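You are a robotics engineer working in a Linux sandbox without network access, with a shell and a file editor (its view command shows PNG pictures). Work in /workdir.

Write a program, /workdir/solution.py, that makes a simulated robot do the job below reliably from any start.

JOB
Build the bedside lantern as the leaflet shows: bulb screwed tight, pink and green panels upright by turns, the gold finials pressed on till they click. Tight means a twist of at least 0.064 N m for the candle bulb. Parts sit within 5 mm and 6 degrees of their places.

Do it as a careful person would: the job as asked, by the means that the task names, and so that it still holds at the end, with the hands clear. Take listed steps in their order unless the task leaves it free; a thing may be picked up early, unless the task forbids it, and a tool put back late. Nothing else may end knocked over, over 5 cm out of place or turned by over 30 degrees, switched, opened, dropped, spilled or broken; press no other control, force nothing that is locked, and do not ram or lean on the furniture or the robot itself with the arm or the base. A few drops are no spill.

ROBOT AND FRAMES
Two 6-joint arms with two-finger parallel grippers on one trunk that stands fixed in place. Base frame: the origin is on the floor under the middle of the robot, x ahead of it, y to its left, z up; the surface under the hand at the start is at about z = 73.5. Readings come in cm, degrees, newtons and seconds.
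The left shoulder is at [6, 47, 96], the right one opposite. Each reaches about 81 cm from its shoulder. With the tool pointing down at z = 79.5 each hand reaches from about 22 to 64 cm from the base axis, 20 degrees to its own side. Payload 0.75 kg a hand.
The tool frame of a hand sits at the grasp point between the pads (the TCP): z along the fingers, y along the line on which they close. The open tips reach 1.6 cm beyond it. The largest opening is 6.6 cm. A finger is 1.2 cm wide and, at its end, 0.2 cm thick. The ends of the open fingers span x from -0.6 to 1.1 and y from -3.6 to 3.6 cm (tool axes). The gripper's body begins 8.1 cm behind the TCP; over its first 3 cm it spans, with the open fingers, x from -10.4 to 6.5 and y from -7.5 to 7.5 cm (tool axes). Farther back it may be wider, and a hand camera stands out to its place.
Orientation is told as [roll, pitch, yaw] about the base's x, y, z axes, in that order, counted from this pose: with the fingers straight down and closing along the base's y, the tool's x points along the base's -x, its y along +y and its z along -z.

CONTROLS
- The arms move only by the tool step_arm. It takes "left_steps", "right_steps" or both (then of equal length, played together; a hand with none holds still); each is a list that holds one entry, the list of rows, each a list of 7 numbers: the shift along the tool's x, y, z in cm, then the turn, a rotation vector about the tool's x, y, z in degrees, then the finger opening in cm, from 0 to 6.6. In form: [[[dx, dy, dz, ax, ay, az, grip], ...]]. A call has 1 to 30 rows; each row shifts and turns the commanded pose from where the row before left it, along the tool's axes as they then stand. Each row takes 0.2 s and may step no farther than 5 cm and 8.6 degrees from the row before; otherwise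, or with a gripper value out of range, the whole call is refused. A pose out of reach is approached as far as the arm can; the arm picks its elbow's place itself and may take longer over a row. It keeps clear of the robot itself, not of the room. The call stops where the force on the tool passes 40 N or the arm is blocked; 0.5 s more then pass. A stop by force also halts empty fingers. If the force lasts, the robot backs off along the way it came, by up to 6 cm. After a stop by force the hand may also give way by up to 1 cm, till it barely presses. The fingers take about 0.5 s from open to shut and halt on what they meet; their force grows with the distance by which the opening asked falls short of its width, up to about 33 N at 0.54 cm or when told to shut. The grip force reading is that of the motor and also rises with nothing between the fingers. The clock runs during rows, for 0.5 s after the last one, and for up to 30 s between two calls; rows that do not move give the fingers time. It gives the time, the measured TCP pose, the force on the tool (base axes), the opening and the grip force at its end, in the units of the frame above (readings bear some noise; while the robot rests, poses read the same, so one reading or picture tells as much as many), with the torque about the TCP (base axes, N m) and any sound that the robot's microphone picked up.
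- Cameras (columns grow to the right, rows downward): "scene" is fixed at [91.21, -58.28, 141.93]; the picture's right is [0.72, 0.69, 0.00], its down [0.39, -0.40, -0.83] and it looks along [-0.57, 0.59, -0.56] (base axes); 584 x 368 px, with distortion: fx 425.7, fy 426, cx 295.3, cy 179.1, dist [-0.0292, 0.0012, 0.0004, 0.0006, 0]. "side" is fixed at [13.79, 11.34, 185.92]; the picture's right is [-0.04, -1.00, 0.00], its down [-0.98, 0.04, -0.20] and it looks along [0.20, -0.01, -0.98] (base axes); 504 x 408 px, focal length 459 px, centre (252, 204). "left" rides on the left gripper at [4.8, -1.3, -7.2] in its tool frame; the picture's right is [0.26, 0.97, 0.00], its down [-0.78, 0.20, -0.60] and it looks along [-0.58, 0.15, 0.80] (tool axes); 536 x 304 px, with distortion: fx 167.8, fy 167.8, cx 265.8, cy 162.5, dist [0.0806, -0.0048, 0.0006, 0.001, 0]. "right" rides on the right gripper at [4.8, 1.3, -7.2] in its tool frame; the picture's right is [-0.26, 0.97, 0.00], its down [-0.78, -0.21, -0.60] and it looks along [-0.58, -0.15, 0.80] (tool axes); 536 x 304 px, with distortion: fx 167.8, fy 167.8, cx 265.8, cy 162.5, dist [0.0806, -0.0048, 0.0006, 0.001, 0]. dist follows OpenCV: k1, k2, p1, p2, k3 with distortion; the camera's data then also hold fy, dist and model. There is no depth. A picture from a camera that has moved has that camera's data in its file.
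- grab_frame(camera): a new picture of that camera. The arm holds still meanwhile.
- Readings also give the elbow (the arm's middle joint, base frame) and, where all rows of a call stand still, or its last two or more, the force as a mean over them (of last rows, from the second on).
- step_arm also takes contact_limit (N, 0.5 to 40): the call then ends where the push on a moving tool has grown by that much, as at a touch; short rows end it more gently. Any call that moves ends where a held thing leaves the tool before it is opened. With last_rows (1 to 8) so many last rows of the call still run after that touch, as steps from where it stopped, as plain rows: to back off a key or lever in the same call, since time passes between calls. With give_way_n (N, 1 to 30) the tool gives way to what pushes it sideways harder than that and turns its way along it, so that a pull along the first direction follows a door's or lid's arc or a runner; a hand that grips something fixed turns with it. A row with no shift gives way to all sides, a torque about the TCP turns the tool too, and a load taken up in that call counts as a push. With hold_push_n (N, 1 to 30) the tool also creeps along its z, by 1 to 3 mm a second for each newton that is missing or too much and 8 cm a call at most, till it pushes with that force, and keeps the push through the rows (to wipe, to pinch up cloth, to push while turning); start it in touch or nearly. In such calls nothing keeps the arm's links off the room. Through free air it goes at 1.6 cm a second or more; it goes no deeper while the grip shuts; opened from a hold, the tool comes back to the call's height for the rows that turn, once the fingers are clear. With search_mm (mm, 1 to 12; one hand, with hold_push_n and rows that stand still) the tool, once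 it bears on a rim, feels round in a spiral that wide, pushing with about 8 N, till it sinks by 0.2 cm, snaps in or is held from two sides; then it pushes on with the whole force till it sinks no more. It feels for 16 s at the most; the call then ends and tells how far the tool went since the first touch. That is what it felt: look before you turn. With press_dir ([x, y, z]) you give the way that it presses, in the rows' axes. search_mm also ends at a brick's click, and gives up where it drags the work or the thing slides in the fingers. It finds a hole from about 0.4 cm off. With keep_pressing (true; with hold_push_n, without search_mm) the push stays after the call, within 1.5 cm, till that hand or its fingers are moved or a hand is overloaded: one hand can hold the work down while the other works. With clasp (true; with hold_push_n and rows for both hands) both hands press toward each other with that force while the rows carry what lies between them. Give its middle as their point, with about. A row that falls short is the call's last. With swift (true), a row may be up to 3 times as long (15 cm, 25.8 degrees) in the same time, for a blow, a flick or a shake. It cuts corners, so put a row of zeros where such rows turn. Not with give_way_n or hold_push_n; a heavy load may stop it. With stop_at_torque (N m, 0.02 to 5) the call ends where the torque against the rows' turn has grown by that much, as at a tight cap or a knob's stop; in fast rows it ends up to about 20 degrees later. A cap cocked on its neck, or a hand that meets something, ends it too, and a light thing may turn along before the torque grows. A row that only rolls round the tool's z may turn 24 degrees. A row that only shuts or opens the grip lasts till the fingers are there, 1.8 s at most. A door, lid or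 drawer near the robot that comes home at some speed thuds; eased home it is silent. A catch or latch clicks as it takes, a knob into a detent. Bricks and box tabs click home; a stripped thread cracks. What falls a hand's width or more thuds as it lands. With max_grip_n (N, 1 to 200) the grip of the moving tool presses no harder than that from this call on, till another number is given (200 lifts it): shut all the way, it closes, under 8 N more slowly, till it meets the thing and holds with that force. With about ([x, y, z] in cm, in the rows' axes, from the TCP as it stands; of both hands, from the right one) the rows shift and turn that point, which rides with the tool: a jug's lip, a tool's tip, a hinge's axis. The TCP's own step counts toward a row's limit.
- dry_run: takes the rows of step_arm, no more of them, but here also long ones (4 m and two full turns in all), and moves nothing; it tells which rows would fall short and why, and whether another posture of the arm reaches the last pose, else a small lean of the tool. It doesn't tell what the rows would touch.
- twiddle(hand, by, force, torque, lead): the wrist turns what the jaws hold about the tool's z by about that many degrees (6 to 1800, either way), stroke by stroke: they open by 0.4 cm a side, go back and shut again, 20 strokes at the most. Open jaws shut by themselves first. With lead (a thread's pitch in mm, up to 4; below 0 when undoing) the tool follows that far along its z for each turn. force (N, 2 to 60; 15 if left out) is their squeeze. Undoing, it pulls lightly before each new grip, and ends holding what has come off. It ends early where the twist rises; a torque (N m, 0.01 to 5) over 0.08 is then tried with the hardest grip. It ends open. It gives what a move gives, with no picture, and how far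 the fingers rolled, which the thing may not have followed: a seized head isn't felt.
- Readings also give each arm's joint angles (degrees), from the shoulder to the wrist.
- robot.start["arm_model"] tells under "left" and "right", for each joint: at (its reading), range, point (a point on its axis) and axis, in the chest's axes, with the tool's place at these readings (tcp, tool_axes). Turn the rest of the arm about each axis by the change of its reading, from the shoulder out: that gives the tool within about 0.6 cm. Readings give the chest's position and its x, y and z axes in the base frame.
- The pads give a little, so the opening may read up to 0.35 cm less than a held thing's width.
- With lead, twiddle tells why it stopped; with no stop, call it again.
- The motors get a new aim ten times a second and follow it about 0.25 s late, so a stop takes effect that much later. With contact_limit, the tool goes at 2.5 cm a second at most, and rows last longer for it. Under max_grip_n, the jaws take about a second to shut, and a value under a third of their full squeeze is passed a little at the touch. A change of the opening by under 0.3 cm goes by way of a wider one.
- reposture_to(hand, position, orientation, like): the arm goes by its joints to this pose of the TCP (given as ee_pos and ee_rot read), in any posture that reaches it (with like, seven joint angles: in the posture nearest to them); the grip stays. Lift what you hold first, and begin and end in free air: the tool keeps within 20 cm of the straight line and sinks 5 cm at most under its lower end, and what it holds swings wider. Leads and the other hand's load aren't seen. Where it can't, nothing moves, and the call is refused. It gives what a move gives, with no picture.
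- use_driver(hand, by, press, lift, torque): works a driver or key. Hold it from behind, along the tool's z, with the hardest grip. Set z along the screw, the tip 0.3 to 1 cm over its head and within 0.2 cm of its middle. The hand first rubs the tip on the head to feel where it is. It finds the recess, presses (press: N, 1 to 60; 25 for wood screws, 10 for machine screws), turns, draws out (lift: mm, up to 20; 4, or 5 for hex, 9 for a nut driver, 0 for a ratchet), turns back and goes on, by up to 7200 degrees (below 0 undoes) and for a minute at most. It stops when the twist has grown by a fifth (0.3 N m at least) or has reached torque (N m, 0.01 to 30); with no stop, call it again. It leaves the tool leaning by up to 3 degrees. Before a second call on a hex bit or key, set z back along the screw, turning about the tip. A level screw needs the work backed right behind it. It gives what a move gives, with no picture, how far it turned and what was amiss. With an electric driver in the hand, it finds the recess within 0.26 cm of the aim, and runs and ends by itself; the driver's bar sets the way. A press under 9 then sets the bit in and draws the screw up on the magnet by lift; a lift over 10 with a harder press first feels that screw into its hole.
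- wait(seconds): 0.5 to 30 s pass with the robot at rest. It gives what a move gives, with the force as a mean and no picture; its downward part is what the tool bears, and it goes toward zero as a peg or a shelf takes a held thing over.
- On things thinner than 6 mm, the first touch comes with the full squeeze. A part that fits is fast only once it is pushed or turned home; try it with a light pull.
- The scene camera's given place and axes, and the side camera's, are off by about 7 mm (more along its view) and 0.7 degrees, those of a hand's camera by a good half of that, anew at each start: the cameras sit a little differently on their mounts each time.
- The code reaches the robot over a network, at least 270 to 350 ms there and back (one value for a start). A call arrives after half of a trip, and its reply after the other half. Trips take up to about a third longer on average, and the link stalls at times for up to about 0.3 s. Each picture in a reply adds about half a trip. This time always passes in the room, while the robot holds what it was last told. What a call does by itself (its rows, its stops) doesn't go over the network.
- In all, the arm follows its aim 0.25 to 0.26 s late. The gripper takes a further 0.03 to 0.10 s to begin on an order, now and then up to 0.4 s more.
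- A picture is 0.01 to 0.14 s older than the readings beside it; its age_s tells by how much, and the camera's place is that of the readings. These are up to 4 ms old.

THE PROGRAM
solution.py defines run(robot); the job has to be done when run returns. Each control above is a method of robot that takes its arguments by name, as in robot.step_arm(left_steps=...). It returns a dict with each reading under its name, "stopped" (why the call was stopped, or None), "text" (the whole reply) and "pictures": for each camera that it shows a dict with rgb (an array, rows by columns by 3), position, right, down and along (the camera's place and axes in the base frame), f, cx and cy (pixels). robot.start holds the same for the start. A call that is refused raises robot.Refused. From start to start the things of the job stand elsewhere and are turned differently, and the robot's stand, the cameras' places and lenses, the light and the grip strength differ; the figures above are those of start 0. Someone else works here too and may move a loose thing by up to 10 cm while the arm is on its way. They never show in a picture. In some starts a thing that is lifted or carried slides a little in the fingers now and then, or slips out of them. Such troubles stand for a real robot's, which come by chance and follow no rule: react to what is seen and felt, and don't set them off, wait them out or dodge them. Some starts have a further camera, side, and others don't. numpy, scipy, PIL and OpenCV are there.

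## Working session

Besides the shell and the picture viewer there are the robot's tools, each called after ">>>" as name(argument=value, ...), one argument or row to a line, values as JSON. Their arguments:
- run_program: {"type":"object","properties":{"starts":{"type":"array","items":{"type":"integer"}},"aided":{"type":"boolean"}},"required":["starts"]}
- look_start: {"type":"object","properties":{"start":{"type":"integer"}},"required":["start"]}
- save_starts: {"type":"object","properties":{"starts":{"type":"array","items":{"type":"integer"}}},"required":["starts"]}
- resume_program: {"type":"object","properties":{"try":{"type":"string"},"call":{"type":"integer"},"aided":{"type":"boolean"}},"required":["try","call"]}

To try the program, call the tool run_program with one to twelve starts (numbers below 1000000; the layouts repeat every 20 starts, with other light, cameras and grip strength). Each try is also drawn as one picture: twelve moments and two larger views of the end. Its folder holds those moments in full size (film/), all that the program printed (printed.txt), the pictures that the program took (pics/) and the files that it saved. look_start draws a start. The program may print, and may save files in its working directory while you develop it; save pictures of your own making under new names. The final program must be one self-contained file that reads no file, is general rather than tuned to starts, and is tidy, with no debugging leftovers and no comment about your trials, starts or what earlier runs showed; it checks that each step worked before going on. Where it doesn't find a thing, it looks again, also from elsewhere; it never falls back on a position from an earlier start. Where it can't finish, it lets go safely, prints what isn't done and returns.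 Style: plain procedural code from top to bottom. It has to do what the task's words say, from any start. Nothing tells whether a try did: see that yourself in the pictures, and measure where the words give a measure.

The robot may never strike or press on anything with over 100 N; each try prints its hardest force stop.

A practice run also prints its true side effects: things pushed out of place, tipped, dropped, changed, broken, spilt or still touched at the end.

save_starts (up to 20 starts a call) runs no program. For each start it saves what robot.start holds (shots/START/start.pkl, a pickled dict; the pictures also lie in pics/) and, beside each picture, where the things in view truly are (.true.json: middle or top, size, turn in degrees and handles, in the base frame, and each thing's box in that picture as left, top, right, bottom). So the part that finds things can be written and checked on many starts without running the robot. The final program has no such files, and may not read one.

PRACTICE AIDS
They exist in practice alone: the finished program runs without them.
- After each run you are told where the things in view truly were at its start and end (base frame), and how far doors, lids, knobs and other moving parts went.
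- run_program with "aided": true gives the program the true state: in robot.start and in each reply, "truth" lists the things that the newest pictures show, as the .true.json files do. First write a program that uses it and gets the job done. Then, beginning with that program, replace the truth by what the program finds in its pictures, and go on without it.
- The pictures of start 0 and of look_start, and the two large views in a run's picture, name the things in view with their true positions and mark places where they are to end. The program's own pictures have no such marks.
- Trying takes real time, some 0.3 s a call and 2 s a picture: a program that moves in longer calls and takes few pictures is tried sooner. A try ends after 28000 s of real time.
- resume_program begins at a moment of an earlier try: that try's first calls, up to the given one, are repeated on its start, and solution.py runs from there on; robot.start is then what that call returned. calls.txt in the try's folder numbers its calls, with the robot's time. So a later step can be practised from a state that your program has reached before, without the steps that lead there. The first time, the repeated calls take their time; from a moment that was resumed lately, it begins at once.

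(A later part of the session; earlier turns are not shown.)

```bash
cd /workdir && cat src/p4.py src/p5.py
```

```text
# ---------------------------------------------------------------- finding things

CELL = 0.4
GRID = np.stack(np.meshgrid(np.arange(6, 84, CELL), np.arange(-80, 80, CELL), indexing="ij"), -1)


def ring_of(radius, z, count=8, phase=0):
    angles = phase * DEG + np.arange(count) * 2 * np.pi / count
    return np.stack([radius * np.cos(angles), radius * np.sin(angles), np.full(count, z)], 1)


def frame_of(margin):
    half_x, half_y = MAT_HALF + margin
    return np.array([[sign * half_x, y, 0] for sign in (-1, 1) for y in np.linspace(-40, 40, 14)]
                    + [[x, sign * half_y, 0] for sign in (-1, 1) for x in np.linspace(-13, 13, 9)])


def paper_probes(colour):
    face = np.array([[x, 0, z] for x in (-1.8, 0, 1.8) for z in (3, 6, 9, 12)])
    rim = np.array([[x, 0, z] for x in (-2.7, 2.7) for z in (3, 6, 9, 12)] + [[x, 0, 13.2] for x in (-2, 0, 2)])
    return [(colour, 1, face), ("red", 0.5, rim), ("red", -0.5, rim * [1.45, 1, 1])]


# For each kind: a colour, whether it is due (+) or not (-), and the points where that holds.
PROBES = {
    "mat": [("teal", 0.5, frame_of(-0.6)), ("teal", 0.5, frame_of(-2)),
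            ("teal", -0.5, frame_of(0.6)), ("teal", -0.5, frame_of(2))],
    "base": [("red", 0.5, ring_of(9.6, 2, 6)), ("red", 0.5, ring_of(4.5, 2, 6)), ("red", -0.5, ring_of(10, 2, 6, 30)),
             ("white", 0.5, ring_of(1, 5))],
    "crown": [("red", 0.5, ring_of(8.5, 1, 6)), ("red", 0.5, ring_of(6.9, 1, 6, 30)),
              ("red", -0.5, ring_of(4.4, 1, 6, 30)), ("red", -0.5, ring_of(8.6, 1, 6, 30))],
    "pink": paper_probes("pink"),
    "green": paper_probes("green"),
    "post": [("red", 1, np.array([[0, 0, z] for z in (4, 6, 8, 10, 12)])),
             ("red", -0.7, np.vstack([ring_of(1.6, z) for z in (4, 8, 12)]))],
    "bulb": [("white", 1, np.vstack([ring_of(0.7, z, 4) for z in (4.5, 6, 7.5)])),
             ("white", -1, np.vstack([ring_of(3.2, z) for z in (4.5, 6)]))],
    "ring": [("wood", 1, ring_of(1.1, 1.5)), ("wood", -0.6, ring_of(0.2, 1.5, 3)), ("wood", -0.4, ring_of(2.2, 1.5))],
    "finial": [("gold", 1, np.vstack([ring_of(0.4, z, 4) for z in (0.5, 1.5)])), ("gold", -1, ring_of(1.9, 1))],
}


def turned(first, last, step, pose=np.eye(4)):
    return [spin(angle) @ pose for angle in np.arange(first, last, step)]


def lying(middle, radius, slope=0):
    return turned(0, 360, 15, shift(z=radius) @ pitch(90 + slope) @ shift(z=-middle))


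# For each kind, the ways in which it may rest on the table.
UPRIGHT = [np.eye(4)]
RESTS = {"base": [turned(0, 60, 4)], "crown": [turned(0, 60, 4)], "ring": [UPRIGHT],
         "pink": [turned(0, 180, 10)], "green": [turned(0, 180, 10)], "bulb": [UPRIGHT, lying(4.2, 1.77, -15)],
         "post": [UPRIGHT, lying(8, 0.73)], "finial": [UPRIGHT, lying(1.1, 0.85)]}


def recall(picture):
    """Sets the arm that took a picture as it then stood, and notes where its camera was."""
    side, picture["eye"] = picture["camera"], camera_pose(picture)
    if side in SIDES:
        set_angles(side, joints_for(side, picture["eye"] @ inverse(arms[side]["mount"])))
        picture["eye"] = pose_of(side + " camera")


def unexplained(picture):
    """Mask of the pixels that show neither a known body nor the black robot."""
    recall(picture)
    mask = (picture["chroma"][..., 2] > 8).astype(np.float32)
    for name in bodies():
        for piece in SHAPES[things[name]["kind"]]["solids"] if name != "mat" else ():
            pixels, inside = project(picture, picture["eye"], apply(pose_of(name), piece["points"]))
            if inside.any():
                cv2.fillConvexPoly(mask, cv2.convexHull(pixels.round().astype(np.int32)), 0)
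    return cv2.erode(mask, np.ones((3, 3)))


def score_map(kind, pictures, rests):
    """For each cell of the table: how well the colours agree with this kind there, and in which of these poses."""
    masks = [unexplained(picture) for picture in pictures]
    colours = {colour for colour, _, _ in PROBES[kind]}
    maps = [{colour: np.dstack([likeness(picture["chroma"], colour) * mask, mask]) for colour in colours}
            for picture, mask in zip(pictures, masks)]
    layers, scores = {}, []
    for rest in rests:
        score = np.zeros(GRID.shape[:2], np.float32)
        for colour, weight, points in PROBES[kind]:
            for x, y, z in apply(rest, points):
                level = round(2 * z) / 2
                if (colour, level) not in layers:
                    plane = np.dstack([GRID, np.full(GRID.shape[:2], MAT_TOP + level)])
                    total = np.array([0.1, 0.6], np.float32)
                    for picture, images in zip(pictures, maps):
                        pixels, inside = project(picture, picture["eye"], plane)
                        total = total + np.clip(sample(images[colour], pixels), 0, 1) * inside[..., None]
                    layers[colour, level] = total[..., 0] / total[..., 1]
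                score += weight / len(points) * np.roll(layers[colour, level], (-round(x / CELL), -round(y / CELL)), (0, 1))
        scores.append(score)
    return np.max(scores, 0), np.argmax(scores, 0)


def proposals(kind, pictures, rests):
    """Scores and poses of things of this kind that the pictures may show, the likeliest first."""
    score, choice = score_map(kind, pictures, rests)
    if "mat" in things:
        on_mat = (GRID - pose_of("mat")[:2, 3]) @ pose_of("mat")[:2, :2]
        score[(abs(on_mat) > MAT_HALF + [10, 22]).any(2)] = 0
    while score.max() > 0.2:
        cell = np.unravel_index(np.argmax(score), score.shape)
        yield score[cell], shift(*GRID[cell], MAT_TOP) @ rests[choice[cell]]
        score[length(GRID - GRID[cell]) < max(2.0, SHAPES[kind]["high"][0])] = 0


def learn_from(picture, names=None):
    side = picture["camera"]
    recall(picture)
    names = [name for name in names or bodies() if "finger" not in name or carrier(name) == side]
    return correct(picture, side + " camera", names)


def snapshot():
    return known["mean"].copy(), known["cov"].copy(), dict(things)


def go_back(saved):
    known["mean"], known["cov"] = saved[0].copy(), saved[1].copy()
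    things.clear()
    things.update(saved[2])


def agreement(names, pictures):
    """How much outline of these things the pictures should show, and the share of it that they do."""
    saved = snapshot()
    matches = [match for picture in pictures for match in learn_from(picture, names).values()]
    go_back(saved)
    due = sum(amount for amount, _ in matches)
    return due, sum(amount * share for amount, share in matches) / (due + 5)


def fit(name, parent, pose, pictures):
    """Enters a thing near this pose and fits it to the pictures.  Gives the share of its outline that they show."""
    kind = name.split()[0]
    on_mat = (abs(apply(inverse(pose_of("mat")), pose[:3, 3])[:2]) < MAT_HALF).all()
    spread = [0.05, 0.05, 0.1, 1, 1, 1] if parent else [0.4, 0.4, 0.02 if on_mat else 0.3, 0, 0, 6]
    declare(name, spread, kind, parent, pose, apply(pose, Z * SHAPES[kind]["high"][2] / 2 * (parent is None)))
    for picture in pictures:
        learn_from(picture, family(name))
    return agreement(family(name), pictures)[1]


def overlaps(name):
    """Whether a thing on the table takes the room of another."""
    def points_of(other):
        return apply(pose_of(other), SHAPES[things[other]["kind"]]["cloud"])
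    others = [points_of(other) for other in bodies() if other.split()[0] in RESTS and other not in family(name)]
    return bool(others) and np.mean(KDTree(np.vstack(others)).query(points_of(name))[0] < 0.6) > 0.3


def find(names, pictures, seats):
    """Enters things of one kind under these names, where the pictures show some that aren't yet known."""
    kind, fits = names[0].split()[0], []
    groups = [((None, pose) for rests in [rests] for _, pose in proposals(kind, pictures, rests)) for rests in RESTS[kind]]
    for group in groups + [seats]:
        wanted = len(names) - sum(share > 0.7 and kind != "finial" for share, _, _ in fits)
        for parent, pose in itertools.islice(group, 2 * wanted + 4):
            if wanted <= 0:
                break
            for each in turned(0, 360, 60 if len(family(names[0])) > 1 else 360):
                saved = snapshot()
                fits.append((fit(names[0], parent, pose @ each, pictures), parent, pose @ each))
                note("find", names[0], fits[-1][0], pose_of(names[0])[:3, 3], pose[2, 2])
                go_back(saved)
                wanted -= fits[-1][0] > 0.7
    for share, parent, pose in sorted(fits, key=lambda entry: -entry[0]):
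        saved, name = snapshot(), next((name for name in names if name not in things), None)
        if name and share > 0.4 and (fit(name, parent, pose, pictures) < 0.55 or (parent is None and overlaps(name))):
            go_back(saved)
# ---------------------------------------------------------------- moving

REACH = 59.7                                               # from the shoulder to the wrist
LIMITS = np.array([[-170, -95, 20, -100, 12, -165], [170, 67, 170, 100, 120, 165]]) * DEG
SAG = np.array([0, 1.3, 1.2, 2.0, 2.0, 0])                 # degrees that each joint yields to the arm's weight
FRICTION = np.array([0.13, 0.9, 0.5, 0.2, 0.25, 0.2])      # degrees by which each joint trails its aim
STIFFNESS = np.array([43, 265, 227, 10, 37, 10]) * 100.0   # N cm per radian


class Trouble(Exception):
    """A step didn't work."""


def call(robot, control, **arguments):
    reply = getattr(robot, control)(**arguments)
    take_readings(reply)
    known["clicks"] += "click" in reply["text"]
    return reply


def wanted_readings(side, pose):
    angles = joints_for(side, pose)
    return angles - joint_errors(side, chain(side, angles)[2])


def stretch(side, pose):
    return length(apply(pose, -LINKS[5]) - SHOULDER[side])


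def reachable(side, pose):
    angles = joints_for(side, pose)
    return stretch(side, pose) <= REACH + 0.01 and (angles > LIMITS[0]).all() and (angles < LIMITS[1]).all()


def leaned(side, pose, pivot):
    """This pose, leaned toward the shoulder about a pivot just as far as is needed to reach it."""
    axis = unit(np.cross(Z, SHOULDER[side] - pivot))
    for _ in range(20):
        excess = stretch(side, pose) - REACH
        if excess < 0.005:
            break
        pose = shift(*pivot) @ turn(axis * excess / length(apply(pose, -LINKS[5]) - pivot)) @ shift(*-pivot) @ pose
    return pose


def command_for(side, readings):
    """The pose to command so that the soft joints, moving on as they last did, come to these readings."""
    arm = arms[side]
    lead = arm["way"] * FRICTION - SAG * chain(side, readings)[2] + np.where(arm["way"] > 0, *arm["trim"])
    angles = readings + lead * DEG
    angles[2] = max(angles[2], LIMITS[0, 2])
    return chain(side, angles)[0]


def resume_control(robot, side):
    """Sets the commanded pose anew, to where the arm now stands."""
    arm = arms[side]
    arm["command"], arm["aim"] = command_for(side, arm["angles"]), None
    angles = np.insert(joints_for(side, arm["command"]) / DEG, 2, 0)
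    call(robot, "reposture_to", hand=side, position=arm["command"][:3, 3].tolist(), like=angles.tolist(),
         orientation=Rotation.from_matrix((arm["command"] @ DOWN)[:3, :3]).as_euler("xyz", degrees=True).tolist())


def rows_to(side, command):
    arm, rows = arms[side], []
    change = inverse(arm["command"]) @ command
    rotation = rotation_of(change)
    count = int(max(length(change[:3, 3]) / 4.9, length(rotation) / (8.4 * DEG))) + 1
    for k in range(count):
        step = apply(turn(-rotation * k / count), change[:3, 3] / count)
        rows.append([*step.tolist(), *(rotation / count / DEG).tolist(), float(arm["grip"])])
    arm["command"] = command
    return rows


def eased(side, waypoints, pace):
    """Joint readings, one set per row, along these waypoints: at most pace cm a row, slower at both ends."""
    waypoints = np.array(waypoints)
    poses = [chain(side, angles)[0] for angles in waypoints]
    costs = [max(length(b[:3, 3] - a[:3, 3]), length(rotation_of(inverse(a) @ b)) / DEG / 2.2,
                 abs(after - before).max() / DEG / 3.5, 1e-6) / pace
             for a, b, before, after in zip(poses, poses[1:], waypoints, waypoints[1:])]
    marks = np.concatenate([[0], np.cumsum(costs)])
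    count = int(marks[-1] + 2 * min(1, marks[-1]) ** 0.5) + 1
    speeds = np.minimum(np.minimum(np.arange(count) + 1, np.arange(count, 0, -1) - 0.4) / 3, 1)
    times = np.cumsum(speeds) / speeds.sum() * marks[-1]
    return np.transpose([np.interp(times, marks, column) for column in waypoints.T])


def rows_along(side, path, pace):
    """Rows that take the hand through a list of true poses."""
    arm, rows = arms[side], []
    here = arm["angles"] if arm["aim"] is None else arm["aim"]
    for readings in eased(side, [here] + [wanted_readings(side, pose) for pose in path], pace):
        arm["way"] = np.where(abs(readings - here) > 0.01 * DEG, np.sign(readings - here), arm["way"])
        rows += rows_to(side, command_for(side, readings))
        here = readings
    arm["aim"] = here
    return rows


def play(robot, side, rows, **options):
    known["busy"] = side
    for first in range(0, len(rows), 30):
        reply = call(robot, "step_arm", **{side + "_steps": [rows[first:first + 30]]}, **options)
        if reply["stopped"] or "out of reach" in reply["text"]:
            resume_control(robot, side)
            raise Trouble(f"the {side} arm was stopped: {reply['stopped'] or 'out of reach'}")


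def follow(robot, side, path, pace=3.2, **options):
    arms[side]["aim"] = None
    play(robot, side, rows_along(side, path, pace), **options)


def push_rows(side, force, point):
    """Rows that add this much to the hand's downward push on a point, without pushing it sideways."""
    angles = joints_for(side, arms[side]["command"])
    torques = chain(side, angles)[1].T @ [0, 0, -force, *np.cross(point, -force * Z)]
    return rows_to(side, chain(side, angles + torques / STIFFNESS)[0])


def set_grip(robot, side, opening, **options):
    arms[side]["grip"] = opening
    play(robot, side, [[0, 0, 0, 0, 0, 0, float(opening)]], **options)


def look(robot, side, free=True):
    """Takes a picture and corrects the filter by it; after a free move, also the arm's trim."""
    arm = arms[side]
    picture = prepare(robot.grab_frame(camera=side)["pictures"][side], side)
    loosen(side + " offset", [0.02] * 6)
    picture["match"] = learn_from(picture)
    if free and arm["aim"] is not None:
        arm["trim"] += 0.35 * np.clip((arm["aim"] - arm["angles"]) / DEG, -1, 1) * [arm["way"] > 0, arm["way"] < 0]
    arm["aim"] = None
    return picture


# ---------------------------------------------------------------- keeping clear

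SAFE_HEIGHT = MAT_TOP + 21.5
LEAFLET = np.array([[18 + 0.6 * z, y, z] for y in np.arange(-40, 41, 2.0) for z in np.arange(0, 26, 2.0)])


def obstacles(*ignored):
    """Points on everything that stands in the room."""
    clouds = [apply(pose_of(name), SHAPES[things[name]["kind"]]["cloud"]) for name in bodies()
              if name != "mat" and name not in ignored and not carrier(name)]
    return np.vstack([*clouds, apply(pose_of("mat"), LEAFLET)])


def outfit(opening, load=None):
    """The shapes that move with a hand, each with its pose in the tool frame; load is one more such pair."""
    parts = [("hand", np.eye(4)), ("finger-", shift(0, -opening / 2)), ("finger+", shift(0, opening / 2))]
    return parts + [load] if load else parts


def load_of(side):
    name = arms[side]["held"]
    return name and (things[name]["kind"], inverse(pose_of(side)) @ pose_of(name))


def lowest(pose, parts):
    return min(apply(pose @ at, SHAPES[kind]["points"])[:, 2].min() for kind, at in parts)


def clearance(side, pose, parts, cloud):
    """How far the forearm and what moves with the hand keep from these points, up to 2 cm."""
    angles = joints_for(side, pose)
    forearm = shift(*apply(pose, -LINKS[5])) @ turn(Z * SIGN[side] * angles[0]) @ turn(Y * (angles[1] + angles[2]))
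    least = 2.0
    for kind, at in [("forearm", forearm)] + [(kind, pose @ at) for kind, at in parts]:
        model, local = SHAPES[kind], apply(inverse(at), cloud)
        local = local[((local > model["low"] - least) & (local < model["high"] + least)).all(1)]
        for piece in model["solids"] if len(local) else ():
            least = min(least, (local @ piece["faces"][:, :3].T + piece["faces"][:, 3]).max(1).min())
    return least


def rising(side, pose, parts, depth):
    """Poses from this one up to the safe height; where the reach ends, they lean about a point below."""
    path, pivot = [pose], (pose @ parts[-1][1])[:3, 3] - Z * depth
    while lowest(path[-1], parts) < SAFE_HEIGHT and len(path) < 30:
        rise = 1.5 * len(path)
        path.append(leaned(side, shift(z=rise) @ pose, pivot + Z * rise))
    return path


def way_up(side, pose, parts, cloud):
    """The roomiest path from this pose to the safe height, and what its narrows cost."""
    best = np.inf, rising(side, pose, parts, 0)
    for aside, depth in itertools.product((0, 2.5, -2.5) if parts[-1][0] in PANELS else (0,), (0, 300)):
        path = [pose @ shift(0, aside * k / 2) for k in range(2) if aside]
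        path += rising(side, pose @ shift(0, aside), parts, depth)
        cost = 0.1 * abs(aside)
        for step in path:
            room = clearance(side, step, parts, cloud) if reachable(side, step) else -9
            cost += 0.3 * max(0, 1.3 - room) ** 2 + 20 * max(0, 0.15 - room)
            if cost >= best[0]:
                break
        else:
            best = cost, path
        if best[0] < 0.25:
            break
    return best


def joint_line(side, start, end):
    first, last = joints_for(side, start), joints_for(side, end)
    return [chain(side, angles)[0] for angles in np.linspace(first, last, int(abs(last - first).max() / (4 * DEG)) + 2)]


def crossing(side, start, goal, parts):
    """A path between two poses at the safe height that keeps above it."""
    floor = min(SAFE_HEIGHT, lowest(start, parts), lowest(goal, parts)) - 0.7
    for rise in (0, 2, 5, 10, 15):
        ends = [leaned(side, shift(z=rise) @ pose, pose[:3, 3] - 300 * Z) for pose in (start, goal)]
        line = joint_line(side, *ends)
        if min(lowest(pose, parts) for pose in line) > floor:
            break
    return line + [goal]


def rise(robot, side, pace=2.4):
    """Takes the hand, and what it holds, up to the safe height."""
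    parts = outfit(arms[side]["opening"], load_of(side))
    path = way_up(side, pose_of(side), parts, obstacles())[1]
    if len(path) > 1:
        follow(robot, side, path[1:], pace)


def cross(robot, side, goal, opening=None):
    """Takes the hand to a pose at or above the safe height, and opens it on the way."""
    parts = outfit(arms[side]["opening"], load_of(side))
    if lowest(pose_of(side), parts) < SAFE_HEIGHT - 1:
        rise(robot, side)
    if opening is not None:
        arms[side]["grip"] = opening
    follow(robot, side, crossing(side, pose_of(side), goal, parts))


def hand_over(side, point, tilt=0, twist=0):
    """Tool pose at a point, facing away from the shoulder (or twisted from that) and tilted outward."""
    return shift(*point) @ spin(heading(point - SHOULDER[side]) + twist) @ pitch(-tilt) @ DOWN


def park(robot, side):
    pose = hand_over(side, np.array([30.0, -44 * SIGN[side], 112]))
    if length(pose_of(side)[:3, 3] - pose[:3, 3]) > 4:
        cross(robot, side, pose)


def view_of(side, point, distance, twist=0):
    """Tool pose from which the hand's camera sees a point well clear of the fingers."""
    pose = hand_over(side, point, -10, twist - 0.8 * heading(point - SHOULDER[side]))
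    pose = leaned(side, pose @ shift(-4.8 + 0.2 * distance, 0, 7.2 - distance), point)
    return rising(side, pose, outfit(6.6, load_of(side)), 300)[-1]
```

```bash
cd /workdir && cat src/p6.py
```

```text
# ---------------------------------------------------------------- choosing grasps

LIFT = shift(z=2.7)     # takes any part out of its seat
WIDTH = {"base": 2.68, "bulb": 3.54, "post": 1.4, "pink": 0.42, "green": 0.42, "crown": 2.38, "finial": 1.7}
DEPTH = {"base": 0.6, "bulb": 1.2, "post": 2.0, "pink": 1.4, "green": 1.4, "crown": 2.3, "finial": 1.2}
SYMMETRY = {"base": 20, "bulb": 20, "post": 20, "pink": 180, "green": 180, "crown": 60, "finial": 20}
GLASS_GRIP = 20


def grasps(height, beyond, tilts, turns=(0,)):
    """Tool poses in a part's frame: the pads meet its axis at this height, so far beyond the TCP."""
    return [shift(z=height) @ spin(angle) @ pitch(-tilt) @ DOWN @ shift(-0.1, 0, -beyond)
            for tilt in tilts for angle in turns]


GRASPS = {"base": grasps(4.5, 0.7, (0, 15, 28, 40)),
          "bulb": grasps(5.0, 0.5, (0, 15, 28, 40, 50)),
          "post": grasps(12, 0.7, (0, 10, 20, 30, 40)) + grasps(12, 1.3, (50, 60)),
          "pink": grasps(13, 0.7, (0, 10, -10, 20, -20, 28)),
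          "green": grasps(13, 0.7, (0, 10, -10, 20, -20, 28)),
          "crown": grasps(3.2, 0.3, (0, 15, 28, 40), (0, 30)),
          "finial": grasps(1.15, 0.9, (0, 15, 28, 40)) + grasps(1.15, 1.2, (48, 58))}


def kind_of(name):
    return name.split()[0]


def gape(kind):
    return WIDTH[kind] + 1.6


def strain(side, pose):
    """How awkward this pose is for an arm."""
    if not reachable(side, pose):
        return np.inf
    _, _, _, roll, bend, twist = joints_for(side, pose) / DEG
    return ((max(0, stretch(side, pose) - 56) / 4) ** 2 + (roll / 70) ** 2 + (twist / 200) ** 2
            + (max(0, 30 - bend) / 15) ** 2 + (8 * pose[2, 1]) ** 2)


def best_turn(side, kind, pose, grasp, cloud, bound=np.inf):
    """Of the turns that leave a part looking the same, the one that is easiest to handle at this pose.

    Gives the cost and the turn."""
    turns, best = turned(0, 360, SYMMETRY[kind]), (bound, None)
    strains = [max(strain(side, pose @ each @ grasp), strain(side, LIFT @ pose @ each @ grasp)) for each in turns]
    for k in np.argsort(strains):
        cost, hand = strains[k], pose @ turns[k] @ grasp
        if cost >= best[0] - 0.05:
            break
        room = clearance(side, hand, outfit(gape(kind)), cloud)
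        cost += max(0, 1 - room) ** 2 + 20 * max(0, 0.15 - room) + 20 * max(0, TABLE_TOP + 0.2 - lowest(hand, outfit(0)))
        if cost < best[0]:
            cost += way_up(side, LIFT @ hand, outfit(WIDTH[kind], (kind, inverse(grasp))), cloud)[0]
        if cost < best[0]:
            best = cost, turns[k]
    return best if best[1] is not None else (np.inf, None)


def seat_pose(seat):
    return pose_of(seat[0]) @ seat[1]


def offset_from(name, seat):
    """Where a part's foot is, seen from a seat, and by how many degrees it leans from it."""
    relative = inverse(seat_pose(seat)) @ pose_of(name)
    return relative[:3, 3], np.arccos(min(1, relative[2, 2])) / DEG


def occupant(seat):
    return next((name for name in bodies() if kind_of(name) in WIDTH and not carrier(name) and name != seat[0]
                 and length(offset_from(name, seat)[0] * [1, 1, 0.7]) < 1.4), None)


def best_move(kind, sources, seat, bound=12):
    """The easiest way to take one of the sources (name -> pose) to a seat: cost, side, name and grasp."""
    best, cloud = (bound, None, None, None), obstacles(occupant(seat), "base" * (kind == "base"))
    clouds = {name: obstacles(name) for name in sources}
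    for grasp, side in itertools.product(GRASPS[kind], SIDES):
        cost = 1.5 * (1 + grasp[2, 2])
        near = [name for name, pose in sources.items() if length(pose[:3, 3] - SHOULDER[side]) < 82]
        if near and cost < best[0]:
            cost += best_turn(side, kind, seat_pose(seat), grasp, cloud, best[0] - cost)[0]
        for name in near:
            if cost < best[0] - 0.05:
                more, each = best_turn(side, kind, sources[name], grasp, clouds[name], best[0] - cost)
                if each is not None:
                    best = cost + more, side, name, each @ grasp
    return best


def next_move(names, seat, relays):
    """Side, part, grasp and seat of the next move toward filling a seat, by way of a relay if need be."""
    kind, sources = kind_of(names[0]), {name: pose_of(name) for name in names}
    best = *best_move(kind, sources, seat), seat
    for relay in relays:
        if best[0] > 2.5:
            onward = 2 + best_move(kind, {"": seat_pose(relay)}, seat, best[0] - 2)[0]
            if onward < best[0]:
                cost, *move = best_move(kind, sources, relay, best[0] - onward)
                if move[0]:
                    best = onward + cost, *move, relay
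    note("plan", best[0], best[1], best[2], "relay" * (best[4] is not seat), best[1] and np.arccos(-best[3][2, 2]) / DEG)
    if best[1] is None:
        raise Trouble(f"there is no way to bring the {names[0]} to its place")
    return best[1:]


def free_spots(margin, room, count, *ignored):
    """Seats on the mat, well apart, with this much room round them: those nearest to both arms."""
    spots = np.array([[x, y, 0] for x in np.arange(margin - MAT_HALF[0], MAT_HALF[0] - margin, 1.5) for y in range(-30, 31)])
    world = apply(pose_of("mat"), spots)[:, :2]
    cloud = obstacles(*ignored)
    cost = np.maximum(*(length(world - SHOULDER[side][:2]) for side in SIDES))
    cost[KDTree(cloud[cloud[:, 2] < SAFE_HEIGHT, :2]).query(world)[0] < room] = np.inf
    seats = []
    while len(seats) < count and cost.min() < np.inf:
        seats.append(("mat", shift(*spots[np.argmin(cost)])))
        cost[length(spots - spots[np.argmin(cost)]) < 4] = np.inf
    return seats


# ---------------------------------------------------------------- picking and placing

def doubt(name):
    """The spread by which a thing may have shifted unseen."""
    if carrier(name):
        return np.array([0.4, 0.1, 0.6, 1.5, 6, 3])
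    return np.array([0.5, 0.5, 0.05, 0, 0, 8] if things[name]["parent"] in (None, "mat") else [0.15, 0.15, 0.4, 3, 3, 2])


def inspect(robot, side, *names, free=True):
    """Looks, and makes sure that these things are where they are taken to be."""
    names = [name for name in names if name != "mat"]
    for name in names:
        loosen(name, doubt(name) * (0.15 if carrier(name) else 0.1))
    picture = look(robot, side, free)
    note("inspect", *["%s %.0f/%.2f" % (name, *picture["match"].get(name, (0, 0))) for name in names])
    for name in names:
        due, share = picture["match"].get(name, (0, 0))
        if due > 8 and share < 0.6:
            saved = snapshot()
            loosen(name, doubt(name))
            better = learn_from(picture).get(name, (0, 0))[1]
            note("again", better, known["mean"][things[name]["slot"]])
            if better > max(0.5, share + 0.15):
                continue
            go_back(saved)
            if share < 0.3 / (1 + known["faint"].count(name)):
                known["faint"].append(name)
                raise Trouble(f"the {name} isn't where it was")


def reach_for(robot, side, name, grasp):
    """Brings the open hand round a part."""
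    kind = kind_of(name)
    parts = outfit(gape(kind))
    park(robot, SIDES[side == "left"])
    cross(robot, side, way_up(side, pose_of(name) @ grasp, parts, obstacles())[1][-1], gape(kind))
    inspect(robot, side, name)
    path = way_up(side, pose_of(name) @ grasp, parts, obstacles())[1]
    follow(robot, side, path[:1:-1] or path[-1:], 2.4)
    inspect(robot, side, name)
    for _ in range(3):
        follow(robot, side, [pose_of(name) @ grasp], 1.2)
        inspect(robot, side, name)
        miss = (inverse(pose_of(name) @ grasp) @ pose_of(side))[:3, 3]
        note("at", name, miss)
        if length(miss) < 0.25:
            break


def shut(robot, side, name):
    kind = kind_of(name)
    set_grip(robot, side, 0, max_grip_n=GLASS_GRIP if kind == "bulb" else 200)
    note("opening", arms[side]["opening"])
    if not holding(side, kind):
        set_grip(robot, side, gape(kind))
        raise Trouble(f"the fingers missed the {name}")


def holding(side, kind):
    return max(0.1, WIDTH[kind] - 0.45) < arms[side]["opening"] < WIDTH[kind] + 0.3


def pick(robot, side, name, grasp):
    reach_for(robot, side, name, grasp)
    held = inverse(pose_of(side)) @ pose_of(name)
    shut(robot, side, name)
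    between = apply(held @ grasp, [0, 0, 0.7])
    declare(name, [0.1, 0.05, 0.1, 1, 2, 2], kind_of(name), side, shift(0, -between[1]) @ held, np.array([0, 0, 0.7]))
    arms[side]["held"] = name
    follow(robot, side, [LIFT @ pose_of(side)], 1.2)
    check_load(robot, side)
    note("held", known["mean"][things[name]["slot"]])


def check_load(robot, side, *others, free=True):
    name = arms[side]["held"]
    if not holding(side, kind_of(name)):
        raise Trouble(f"the {name} has slipped out of the fingers")
    inspect(robot, side, name, *others, free=free)


def hand_at(side, seat, each, height):
    """Tool pose that has the held part at this height over a seat."""
    return seat_pose(seat) @ shift(z=height) @ each @ inverse(load_of(side)[1])


def bring(robot, side, seat):
    """Carries the held part to just over a seat.  Gives its turn there."""
    name, each = arms[side]["held"], None
    kind = kind_of(name)
    for stage in range(2):
        load, cloud = load_of(side), obstacles()
        each = best_turn(side, kind, seat_pose(seat), inverse(load[1]), cloud)[1]
        if each is None:
            raise Trouble(f"the {name} can't be brought to its place as it is held")
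        path = way_up(side, hand_at(side, seat, each, LIFT[2, 3]), outfit(WIDTH[kind], load), cloud)[1]
        if stage == 0 or abs(joints_for(side, path[-1]) - arms[side]["angles"]).max() > 10 * DEG:
            cross(robot, side, path[-1])
        if stage == 1:
            follow(robot, side, path[:1:-1] or path[-1:], 2.4)
        check_load(robot, side, seat[0])
    return each


def insert(robot, side, seat, each):
    """Sets the held part into its seat, trying anew whenever it lands on the rim."""
    name = arms[side]["held"]
    depth = DEPTH[kind_of(name)]
    for _ in range(8):
        follow(robot, side, [hand_at(side, seat, each, depth + 0.7)], 1.2)
        check_load(robot, side, seat[0])
        foot, lean = offset_from(name, seat)
        note("hover", foot, lean, known["mean"][things[name]["slot"]])
        if length(foot[:2]) > 0.25:
            continue
        follow(robot, side, [hand_at(side, seat, each, depth - 0.8)], 0.6)
        check_load(robot, side, seat[0], free=False)
        foot, lean = offset_from(name, seat)
        note("mouth", foot, lean, arms[side]["force"])
        if foot[2] < depth - 0.45:
            follow(robot, side, [hand_at(side, seat, each, -0.6)], 0.6)
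            check_load(robot, side, seat[0], free=False)
            foot, lean = offset_from(name, seat)
            note("bottom", foot, lean, arms[side]["force"])
            if foot[2] < 0.6:
                return
    raise Trouble(f"the {name} doesn't go into its place")


def press_home(robot, side, clicks):
    """Pushes the held finial on ever harder, till it has clicked."""
    name = arms[side]["held"]
    for _ in range(5):
        if known["clicks"] > clicks:
            break
        play(robot, side, push_rows(side, 6, pose_of(name)[:3, 3]))
        note("press", pose_of(name)[:3, 3], arms[side]["force"])
    if known["clicks"] > clicks:
        known["done"].add(name)


def open_up(robot, side, kind):
    """Eases the push, then opens the fingers."""
    arm = arms[side]
    arm["way"] = np.zeros(6)
    rows = rows_to(side, command_for(side, arm["angles"]))
    arm["grip"] = gape(kind)
    play(robot, side, rows + [[0, 0, 0, 0, 0, 0, arm["grip"]]])


def let_go(robot, side, parent):
    """Leaves the held part resting on a parent."""
    name = arms[side]["held"]
    declare(name, [0.05, 0.05, 0.1, 1, 1, 1], kind_of(name), parent, inverse(pose_of(parent)) @ pose_of(name))
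    arms[side]["held"] = None
    open_up(robot, side, kind_of(name))


def place(robot, side, seat):
    name = arms[side]["held"]
    each, clicks = bring(robot, side, seat), known["clicks"]
    insert(robot, side, seat, each)
    if seat[0] == "crown":
        press_home(robot, side, clicks)
    let_go(robot, side, seat[0])
    inspect(robot, side, name, seat[0], free=False)
    rise(robot, side)
    inspect(robot, side, name, seat[0])
    note("placed", name, *offset_from(name, seat))
```

```bash
cd /workdir && cat src/p7.py rec.py dev.py ov.py
```

```text
# ---------------------------------------------------------------- looking round

COUNTS = {"base": 1, "crown": 1, "post": 6, "green": 3, "pink": 3, "bulb": 1, "ring": 1, "finial": 6}
NAMES = {kind: [f"{kind} {k + 1}" for k in range(count)] if count > 1 else [kind] for kind, count in COUNTS.items()}
HOLDERS = {"post": "cup", "pink": "stand", "green": "stand"}
SEATS = {"bulb": [("base", shift(z=4.2))], "post": [("base", corner @ shift(z=2)) for corner in CORNERS],
         "pink": [("base", slot @ shift(z=2)) for slot in SLOTS], "crown": [("base", shift(z=15.76))],
         "finial": [("crown", corner @ shift(z=1.08)) for corner in CORNERS]}
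SEATS["green"] = SEATS["pink"]
VIEWS = {"right": [(-11, -48), (-1, -44), (-11, -32), (-1, -24), (-7, -6)],
         "left": [(-1, 32), (-11, 28), (-1, 18), (-11, 14), (-4, 0)]}


def find_mat(robot):
    pictures = [prepare(picture, camera) for camera, picture in robot.start["pictures"].items()]
    _, pose = next(proposals("mat", pictures, turned(-15, 15.1, 1.5)))
    declare("mat", [1.5, 1.5, 0, 0, 0, 1.5], "mat", None, pose)


def missing():
    return [name for kind in WIDTH for name in NAMES[kind] if name not in things]


def free_seats(kind):
    return [seat for seat in SEATS.get(kind, []) if present(seat[0]) and not occupant(seat)]


def review(pictures):
    """Brings what is known up to date with these pictures: drops what has gone, and seeks what is missing."""
    angles = {side: arms[side]["angles"] for side in SIDES}
    for name in [name for names in NAMES.values() for name in names]:
        if present(name) and not carrier(name):
            due, share = agreement([name], pictures)
            if due > 12 and share < 0.45 * due / (due + 5):
                note("gone", name, due, share)
                del things[name]
    for _ in range(2):
        for kind, names in NAMES.items():
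            wanted = [name for name in names if name not in things]
            if wanted:
                find(wanted, pictures, free_seats(kind))
            for name in filter(present, wanted):
                if kind in HOLDERS and f"holder of {name}" not in things:
                    declare(f"holder of {name}", [0.1, 0.1, 0, 0, 0, 1], HOLDERS[kind], None, pose_of(name))
    for side in SIDES:
        set_angles(side, angles[side])
    note("missing", missing())


def take_views(robot, side, points, distance):
    park(robot, SIDES[side == "left"])
    pictures = []
    for point in points:
        cross(robot, side, view_of(side, point, distance), None if arms[side]["held"] else 6.6)
        pictures.append(look(robot, side))
    return pictures


def survey(robot, offset):
    """Looks over the whole kit, from places that are shifted by an offset."""
    review([picture for side, views in VIEWS.items() for picture in
            take_views(robot, side, apply(pose_of("mat"), [[x, y, 0] for x, y in views]) + offset, 38)])


def look_round(robot, spot):
    """Looks closely at what lies round a spot."""
    side = min(SIDES, key=lambda side: length(spot - SHOULDER[side]))
    review(take_views(robot, side, [spot[0] - 3, spot[1], MAT_TOP] + ring_of(6, 0, 4, 45), 32))


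# ---------------------------------------------------------------- the job

THREAD = 0.255      # cm that the bulb sinks in a turn


def farthest_first(seats, side):
    return sorted(seats, key=lambda seat: -length(seat_pose(seat)[:3, 3] - SHOULDER[side]))


def sits(kind, seat):
    """Whether a seat holds a part of this kind as it should."""
    name = occupant(seat)
    if name is None or kind_of(name) != kind or (kind == "finial" and name not in known["done"]):
        return False
    foot, lean = offset_from(name, seat)
    return length(foot[:2]) < 0.45 and foot[2] < 0.45 and lean < 5.5


def fill(robot, kind, seats):
    """Fills these seats, one after the other, with parts of a kind."""
    for k, seat in enumerate(seats):
        for tries in itertools.count():
            if sits(kind, seat):
                break
            checkpoint()
            names = [name for name in filter(present, NAMES[kind]) if name not in map(occupant, seats[:k])]
            if not names or tries > 4:
                raise Trouble(f"no {kind} could be put in its place")
            side, goal = next((side for side in SIDES if arms[side]["held"]), None), known.get("goal")
            if side is None:
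                relays = free_spots(2, 6, 5) if kind == "finial" else free_seats(kind)
                relays = [relay for relay in relays if relay is not seat]
                side, name, grasp, goal = next_move([occupant(seat)] if occupant(seat) else names, seat, relays)
                known["goal"] = goal
                pick(robot, side, name, grasp)
            place(robot, side, goal)


def draw_base_near(robot):
    """Moves the empty base to where both arms can work on it, if it stands far off."""
    def remoteness(pose):
        return max(length(pose[:2, 3] - SHOULDER[side][:2]) + 6 * (side == "left") for side in SIDES)
    spots = free_spots(9.5, 11.5, 1, "base")
    if len(family("base")) == 1 and spots and remoteness(pose_of("base")) > max(69, remoteness(seat_pose(spots[0])) + 2):
        side, name, grasp, goal = next_move(["base"], spots[0], [])
        pick(robot, side, name, grasp)
        place(robot, side, goal)


def stroke(robot, side):
    """Turns the gripped bulb on, pressing it lightly, till the twist rises.  Gives the degrees turned."""
    arm = arms[side]
    play(robot, side, push_rows(side, 5, pose_of(side)[:3, 3]))
    before, step = arm["angles"][5], shift(z=THREAD * 8 / 360) @ spin(8)
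    rows = [row for _ in range(30) for row in rows_to(side, arm["command"] @ step)]
    reply = call(robot, "step_arm", **{side + "_steps": [rows]}, stop_at_torque=0.1)
    if reply["stopped"]:
        resume_control(robot, side)
    note("stroke", (arm["angles"][5] - before) / DEG, reply[side + "_moment"], arm["force"], arm["opening"])
    return (arm["angles"][5] - before) / DEG * SIGN[side]


def tighten(robot):
    """Screws the bulb in, stroke by stroke, till it has sunk and twice won't turn on."""
    checkpoint()
    side = min(SIDES, key=lambda side: length(pose_of("base")[:3, 3] - SHOULDER[side]))
    seat, stops = SEATS["bulb"][0], 0

    def start_pose():
        axis = apply(seat_pose(seat), [0, 0, offset_from("bulb", seat)[0][2] + 5.5])
        return leaned(side, hand_over(side, axis, 0, 120), axis)

    reach_for(robot, side, "bulb", inverse(pose_of("bulb")) @ start_pose())
    for _ in range(12):
        shut(robot, side, "bulb")
        degrees = stroke(robot, side)
        open_up(robot, side, "bulb")
        things["bulb"]["pivot"] = things["bulb"]["pivot"] - Z * THREAD * degrees / 360
        loosen("base", [0.2, 0.2, 0, 0, 0, 8])
        follow(robot, side, [start_pose()], 3.6)
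        inspect(robot, side, "bulb", "base")
        stops = stops + 1 if degrees < (200 if stops == 0 else 60) else 0
        note("bulb", *offset_from("bulb", seat), pose_of("base")[:2, 3], heading(pose_of("base")[:3, 0]))
        if stops >= 2 and offset_from("bulb", seat)[0][2] < -0.5:
            known["done"].add("bulb")
            rise(robot, side)
            return
        follow(robot, side, [start_pose()], 1.2)
    raise Trouble("the bulb doesn't get tight")


def build(robot):
    if not present("base"):
        raise Trouble("the base wasn't found")
    draw_base_near(robot)
    fill(robot, "bulb", SEATS["bulb"])
    if "bulb" not in known["done"]:
        tighten(robot)
    fill(robot, "post", farthest_first(SEATS["post"], "left"))
    farthest = farthest_first(SEATS["pink"], "left")[0]
    first = known.setdefault("first slot", [seat is farthest for seat in SEATS["pink"]].index(True))
    for k, kind in enumerate(PANELS):
        fill(robot, kind, farthest_first(SEATS[kind][(first + k) % 2::2], "left"))
    fill(robot, "crown", SEATS["crown"])
    fill(robot, "finial", farthest_first(SEATS["finial"], "right"))


def recover(robot, count):
    """After a trouble: takes the hands clear and finds out anew where things are."""
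    spot = pose_of(known["busy"])[:3, 3]
    for side in SIDES:
        name = arms[side]["held"]
        if name and not holding(side, kind_of(name)):
            arms[side]["held"] = None
            del things[name]
        rise(robot, side)
    look_round(robot, spot)
    if missing():
        survey(robot, ring_of(4, 0, 1, 137 * count)[0])


def run(robot):
    set_up(robot.start)
    find_mat(robot)
    for side in SIDES:
        resume_control(robot, side)
    survey(robot, np.zeros(3))
    if missing():
        survey(robot, np.array([4, 3, 0]))
    for count in range(5):
        try:
            if count:
                recover(robot, count)
            build(robot)
            break
        except Trouble as trouble:
            note("TROUBLE", trouble)
            print(trouble)
    look_round(robot, pose_of("base")[:3, 3])
    note("end", [sits(kind, seat) for kind in SEATS for seat in SEATS[kind] if present(seat[0])])
    for side in SIDES:
        park(robot, side)


import pickle, time, copy, traceback, base64, zlib
LOG = []
_CP = {}
def _strip(reply):
    out = dict(reply)
    if "pictures" in out:
        out["pictures"] = {k: {**p, "rgb": cv2.imencode(".png", p["rgb"], [cv2.IMWRITE_PNG_COMPRESSION, 1])[1]} for k, p in out["pictures"].items()}
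    return out
def _snap():
    return dict(mean=known["mean"].copy(), sd=np.sqrt(abs(np.diag(known["cov"]))), things=copy.deepcopy(things), arms=copy.deepcopy(arms))
def note(*a):
    with np.printoptions(precision=2, suppress=True, linewidth=200):
        line = "[%d %.0fs] " % (len(LOG) - 1, _T[0]) + " ".join(("%.2f" % x) if isinstance(x, (float, np.floating)) else str(x) for x in a)
    with open("notes.txt", "a") as f: f.write(line + "\n")
_T = [0]
def checkpoint():
    _CP[len(LOG) - 1] = zlib.compress(pickle.dumps((known, things, arms)))
    note("CHECKPOINT")
class Spy:
    def __init__(self, robot):
        self._r = robot; self.start = robot.start; self.Refused = robot.Refused
        LOG.append(dict(name="start", kw={}, out=_strip(robot.start)))
    def __getattr__(self, name):
        def f(**kw):
            pre = copy.deepcopy(arms)
            try: out = getattr(self._r, name)(**kw)
            except self._r.Refused as e:
                note("REFUSED", name, e); raise
            LOG.append(dict(name=name, kw=kw, out=_strip(out), arms=pre))
            _T[0] = out.get("time", _T[0])
            odd = [l for l in out.get("text", "").split("\n") if not l.startswith(("left_", "right_", "chest", "time", "left joints", "right joints"))] if name != "grab_frame" else []
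            if odd: note(name, odd)
            return out
        return f
_look = look
def look(robot, side, *a, **k):
    before = known["mean"].copy()
    picture = _look(robot, side, *a, **k)
    LOG[-1]["snaps"] = {side: dict(_snap(), before=before, match=picture.get("match"))}
    return picture
_run = run
def run(robot):
    t = time.process_time()
    try:
        robot = Spy(robot)
        if "RESUME" in globals():
            LOG.extend([dict(name="", kw={}, out={})] * RESUME[0])
            kn, th, ar = pickle.loads(zlib.decompress(base64.b64decode(RESUME[1])))
            things.update(th); arms.update(ar); known.update(kn)
            globals().get("experiment", build)(robot)
        else: _run(robot)
    except Exception:
        note(traceback.format_exc()); print(traceback.format_exc()[-200:])
    finally:
        note("cpu", time.process_time() - t)
        pickle.dump(LOG, open("log.pkl", "wb"))
        pickle.dump(_CP, open("cp.pkl", "wb"))
import sys,time
from util import load,truth,log,pic,sheet,save,up,gam,ortho,virt
import pickle,glob
for f in sorted(glob.glob('/workdir/src/p[0-9].py')): exec(compile(open(f).read(),f,'exec'))
np.set_printoptions(precision=2,suppress=True,linewidth=190)
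KIND={'lantern base':'base','lantern post':'post','plum blossom panel':'pink','bamboo panel':'green','gold finial':'finial','lantern crown':'crown'}
def overlay(picture,camera,k=2,box=None,g=.65,names=None):
    names=names or bodies(); e=outlines(picture,pose_of(camera),names)
    eye,world,outward,rows=place_edges(e,names,camera)
    im=gam(up(picture['rgb'],k),g).copy()
    if len(world):
        off,found=seek_edges(picture,eye,world,outward,e,np.full(len(world),2.5))
        for u,o,f in zip(project(picture,eye,world)[0],off,found):
            col=(0,255,0) if f and abs(o)<.6 else (255,255,0) if f and o>0 else (0,200,255) if f else (255,0,255)
            cv2.circle(im,(int((u[0]+.5)*k*8-4),int((u[1]+.5)*k*8-4)),6,col,-1,cv2.LINE_AA,3)
    return im if box is None else im[box[1]*k:box[3]*k,box[0]*k:box[2]*k]
def from_truth(s,sp=.05):
    n={}
    for t in truth(s):
        k=KIND[t['name']]; n[k]=n.get(k,0)+1; name=k if k in('base','crown') else f'{k} {n[k]}'
        yaw=t['yaw']+(0 if k in('base','crown') else 0)
        P=shift(*t['centre'][:2],t['foot_top_z'][0])@spin(yaw)
        declare(name,[sp,sp,0,0,0,.7 if k not in('post','finial') else 0],k,None,P)
        if k=='post': declare(f'cup {n[k]}',[sp,sp,0,0,0,0],'cup',None,P)
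        if k in('pink','green'): declare(f'stand {k} {n[k]}',[sp,sp,0,0,0,.7],'stand',None,P)
def at_picture(side,picture):
    T=camera_pose(picture)@inverse(things[side+' camera']['pose']); set_angles(side,joints_for(side,T))
def st(n): return known['mean'][things[n]['slot']]
def sd(n): return np.sqrt(np.diag(known['cov']))[things[n]['slot']]
def restore(f='t1.pkl'):
    P,th,cov=pickle.load(open(f,'rb')); set_up(log('003')[0][2]); things.update(th); known['cov']=cov; return P
def goto(P,i):
    m,a,side,p,rep=P[i]; take_readings(rep); known['mean']=m.copy(); arms[side]['angles']=a; return side,p
def zoom(p,camera,at,size=6,px=500,names=None,upv=Z,dots=True,g=.6):
    eye=pose_of(camera); at=np.array(at,float); a=at-eye[:3,3]; D=length(a); a=a/D; r=unit(np.cross(a,upv)); dn=np.cross(a,r)
    U,V=np.meshgrid(*[(np.arange(px)-px/2+.5)/px*size]*2)
    im=gam(sample(p['rgb'],project(p,eye,at+U[...,None]*r+V[...,None]*dn)[0]),g).copy()
    if dots:
        names=names or bodies(); e=outlines(p,eye,names); _,W,O,_=place_edges(e,names,camera); W=W-eye[:3,3]; W=W/(W@a)[:,None]*D
        for w in W:
            u=np.array([w@r,w@dn])/size*px+px/2-.5
            if abs(u).max()<3000: cv2.circle(im,(int(u[0]*8),int(u[1]*8)),10,(0,255,0),-1,cv2.LINE_AA,3)
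    return im
def unstrip(o):
    if 'pictures' in o:
        for p in o['pictures'].values():
            if p['rgb'].ndim<3: p['rgb']=cv2.imdecode(p['rgb'],cv2.IMREAD_COLOR)
    return o
def folder(r,s=None): return sorted(glob.glob(f'/workdir/runs/{r:03d}_start{s}' if s is not None else f'/workdir/runs/{r:03d}_*'))[0]
def rlog(r,s=None):
    L=pickle.load(open(folder(r,s)+'/log.pkl','rb')); unstrip(L[0]['out']); return L
def rpic(L,i): c,p=list(unstrip(L[i]['out'])['pictures'].items())[0]; return prepare(p,c)
def jump(L,i):
    cam,S=list(L[i]['snaps'].items())[0]
    things.clear(); things.update(S['things']); arms.update(S['arms']); known['mean']=S['mean'].copy(); known['cov']=np.diag(S['sd']**2)
    return cam,rpic(L,i)
def shots(L): return [i for i,l in enumerate(L) if l['name']=='grab_frame']
def scat(x,y,c=None,title='',size=(300,260)):
    im=np.full((size[1],size[0],3),255,np.uint8); x=np.array(x,float);y=np.array(y,float); c=np.zeros(len(x),int) if c is None else np.unique(c,return_inverse=True)[1]
    cols=[(0,0,255),(255,0,0),(0,160,0),(200,150,0),(180,0,180),(0,180,180),(0,0,0),(120,120,120)]
    x0,x1,y0,y1=x.min(),x.max()+1e-9,y.min(),y.max()+1e-9; f=lambda a,b:(int(10+(a-x0)/(x1-x0)*(size[0]-20)),int(size[1]-18-(b-y0)/(y1-y0)*(size[1]-40)))
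    cv2.line(im,f(x0,0),f(x1,0),(200,200,200))
    for a,b,k in zip(x,y,c): cv2.circle(im,f(a,b),1,cols[k%8],-1)
    cv2.putText(im,'%s y %.2f..%.2f'%(title,y0,y1),(2,13),0,.45,(0,0,0)); cv2.putText(im,'x %.2f..%.2f'%(x0,x1),(2,size[1]-3),0,.45,(0,0,0)); im[:,-1]=0; im[-1]=0
    return im
def note(*a): print(*[("%.2f"%x) if isinstance(x,(float,np.floating)) else x for x in a])
def checkpoint(): pass
def wire(p,camera,at,size,px,segs,upv,g=.5):
    im=zoom(p,camera,at,size,px,None,upv,False,g); eye=pose_of(camera); a=np.array(at)-eye[:3,3]; D=length(a); a=a/D; r=unit(np.cross(a,upv)); dn=np.cross(a,r)
    for col,W in segs:
        W=np.array(W)-eye[:3,3]; W=W/(W@a)[:,None]*D; u=np.c_[W@r,W@dn]/size*px+px/2-.5
        cv2.polylines(im,[(u*8).astype(np.int32)],False,col,1,cv2.LINE_AA,3)
    return im
def panel_wire(n):
    T=pose_of(n); return [((0,255,0),apply(T,[[-2.93,y,13.5],[-2.93,y,0],[2.93,y,0],[2.93,y,13.5],[-2.93,y,13.5]])) for y in(-.21,.21)]
from dev import *
# usage: ov.py run start:i,i,i start:i ...   (overlay crops)
r=int(sys.argv[1]); ims=[];lab=[]; box=(130,0,406,200); k=2; n=3
for a in sys.argv[2:]:
    if a=='full': box=None; k=1; continue
    if a=='full2': box=None; k=2; n=2; continue
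    if a[0]=='r': r=int(a[1:]); continue
    s,I=a.split(':'); L=rlog(r,int(s))
    for i in map(int,I.split(',')):
        cam,p=jump(L,i); ims.append(overlay(p,cam+' camera',k,box)); lab.append(f'{s}:{i}')
sheet(ims,n,'v/a.png',lab)
```

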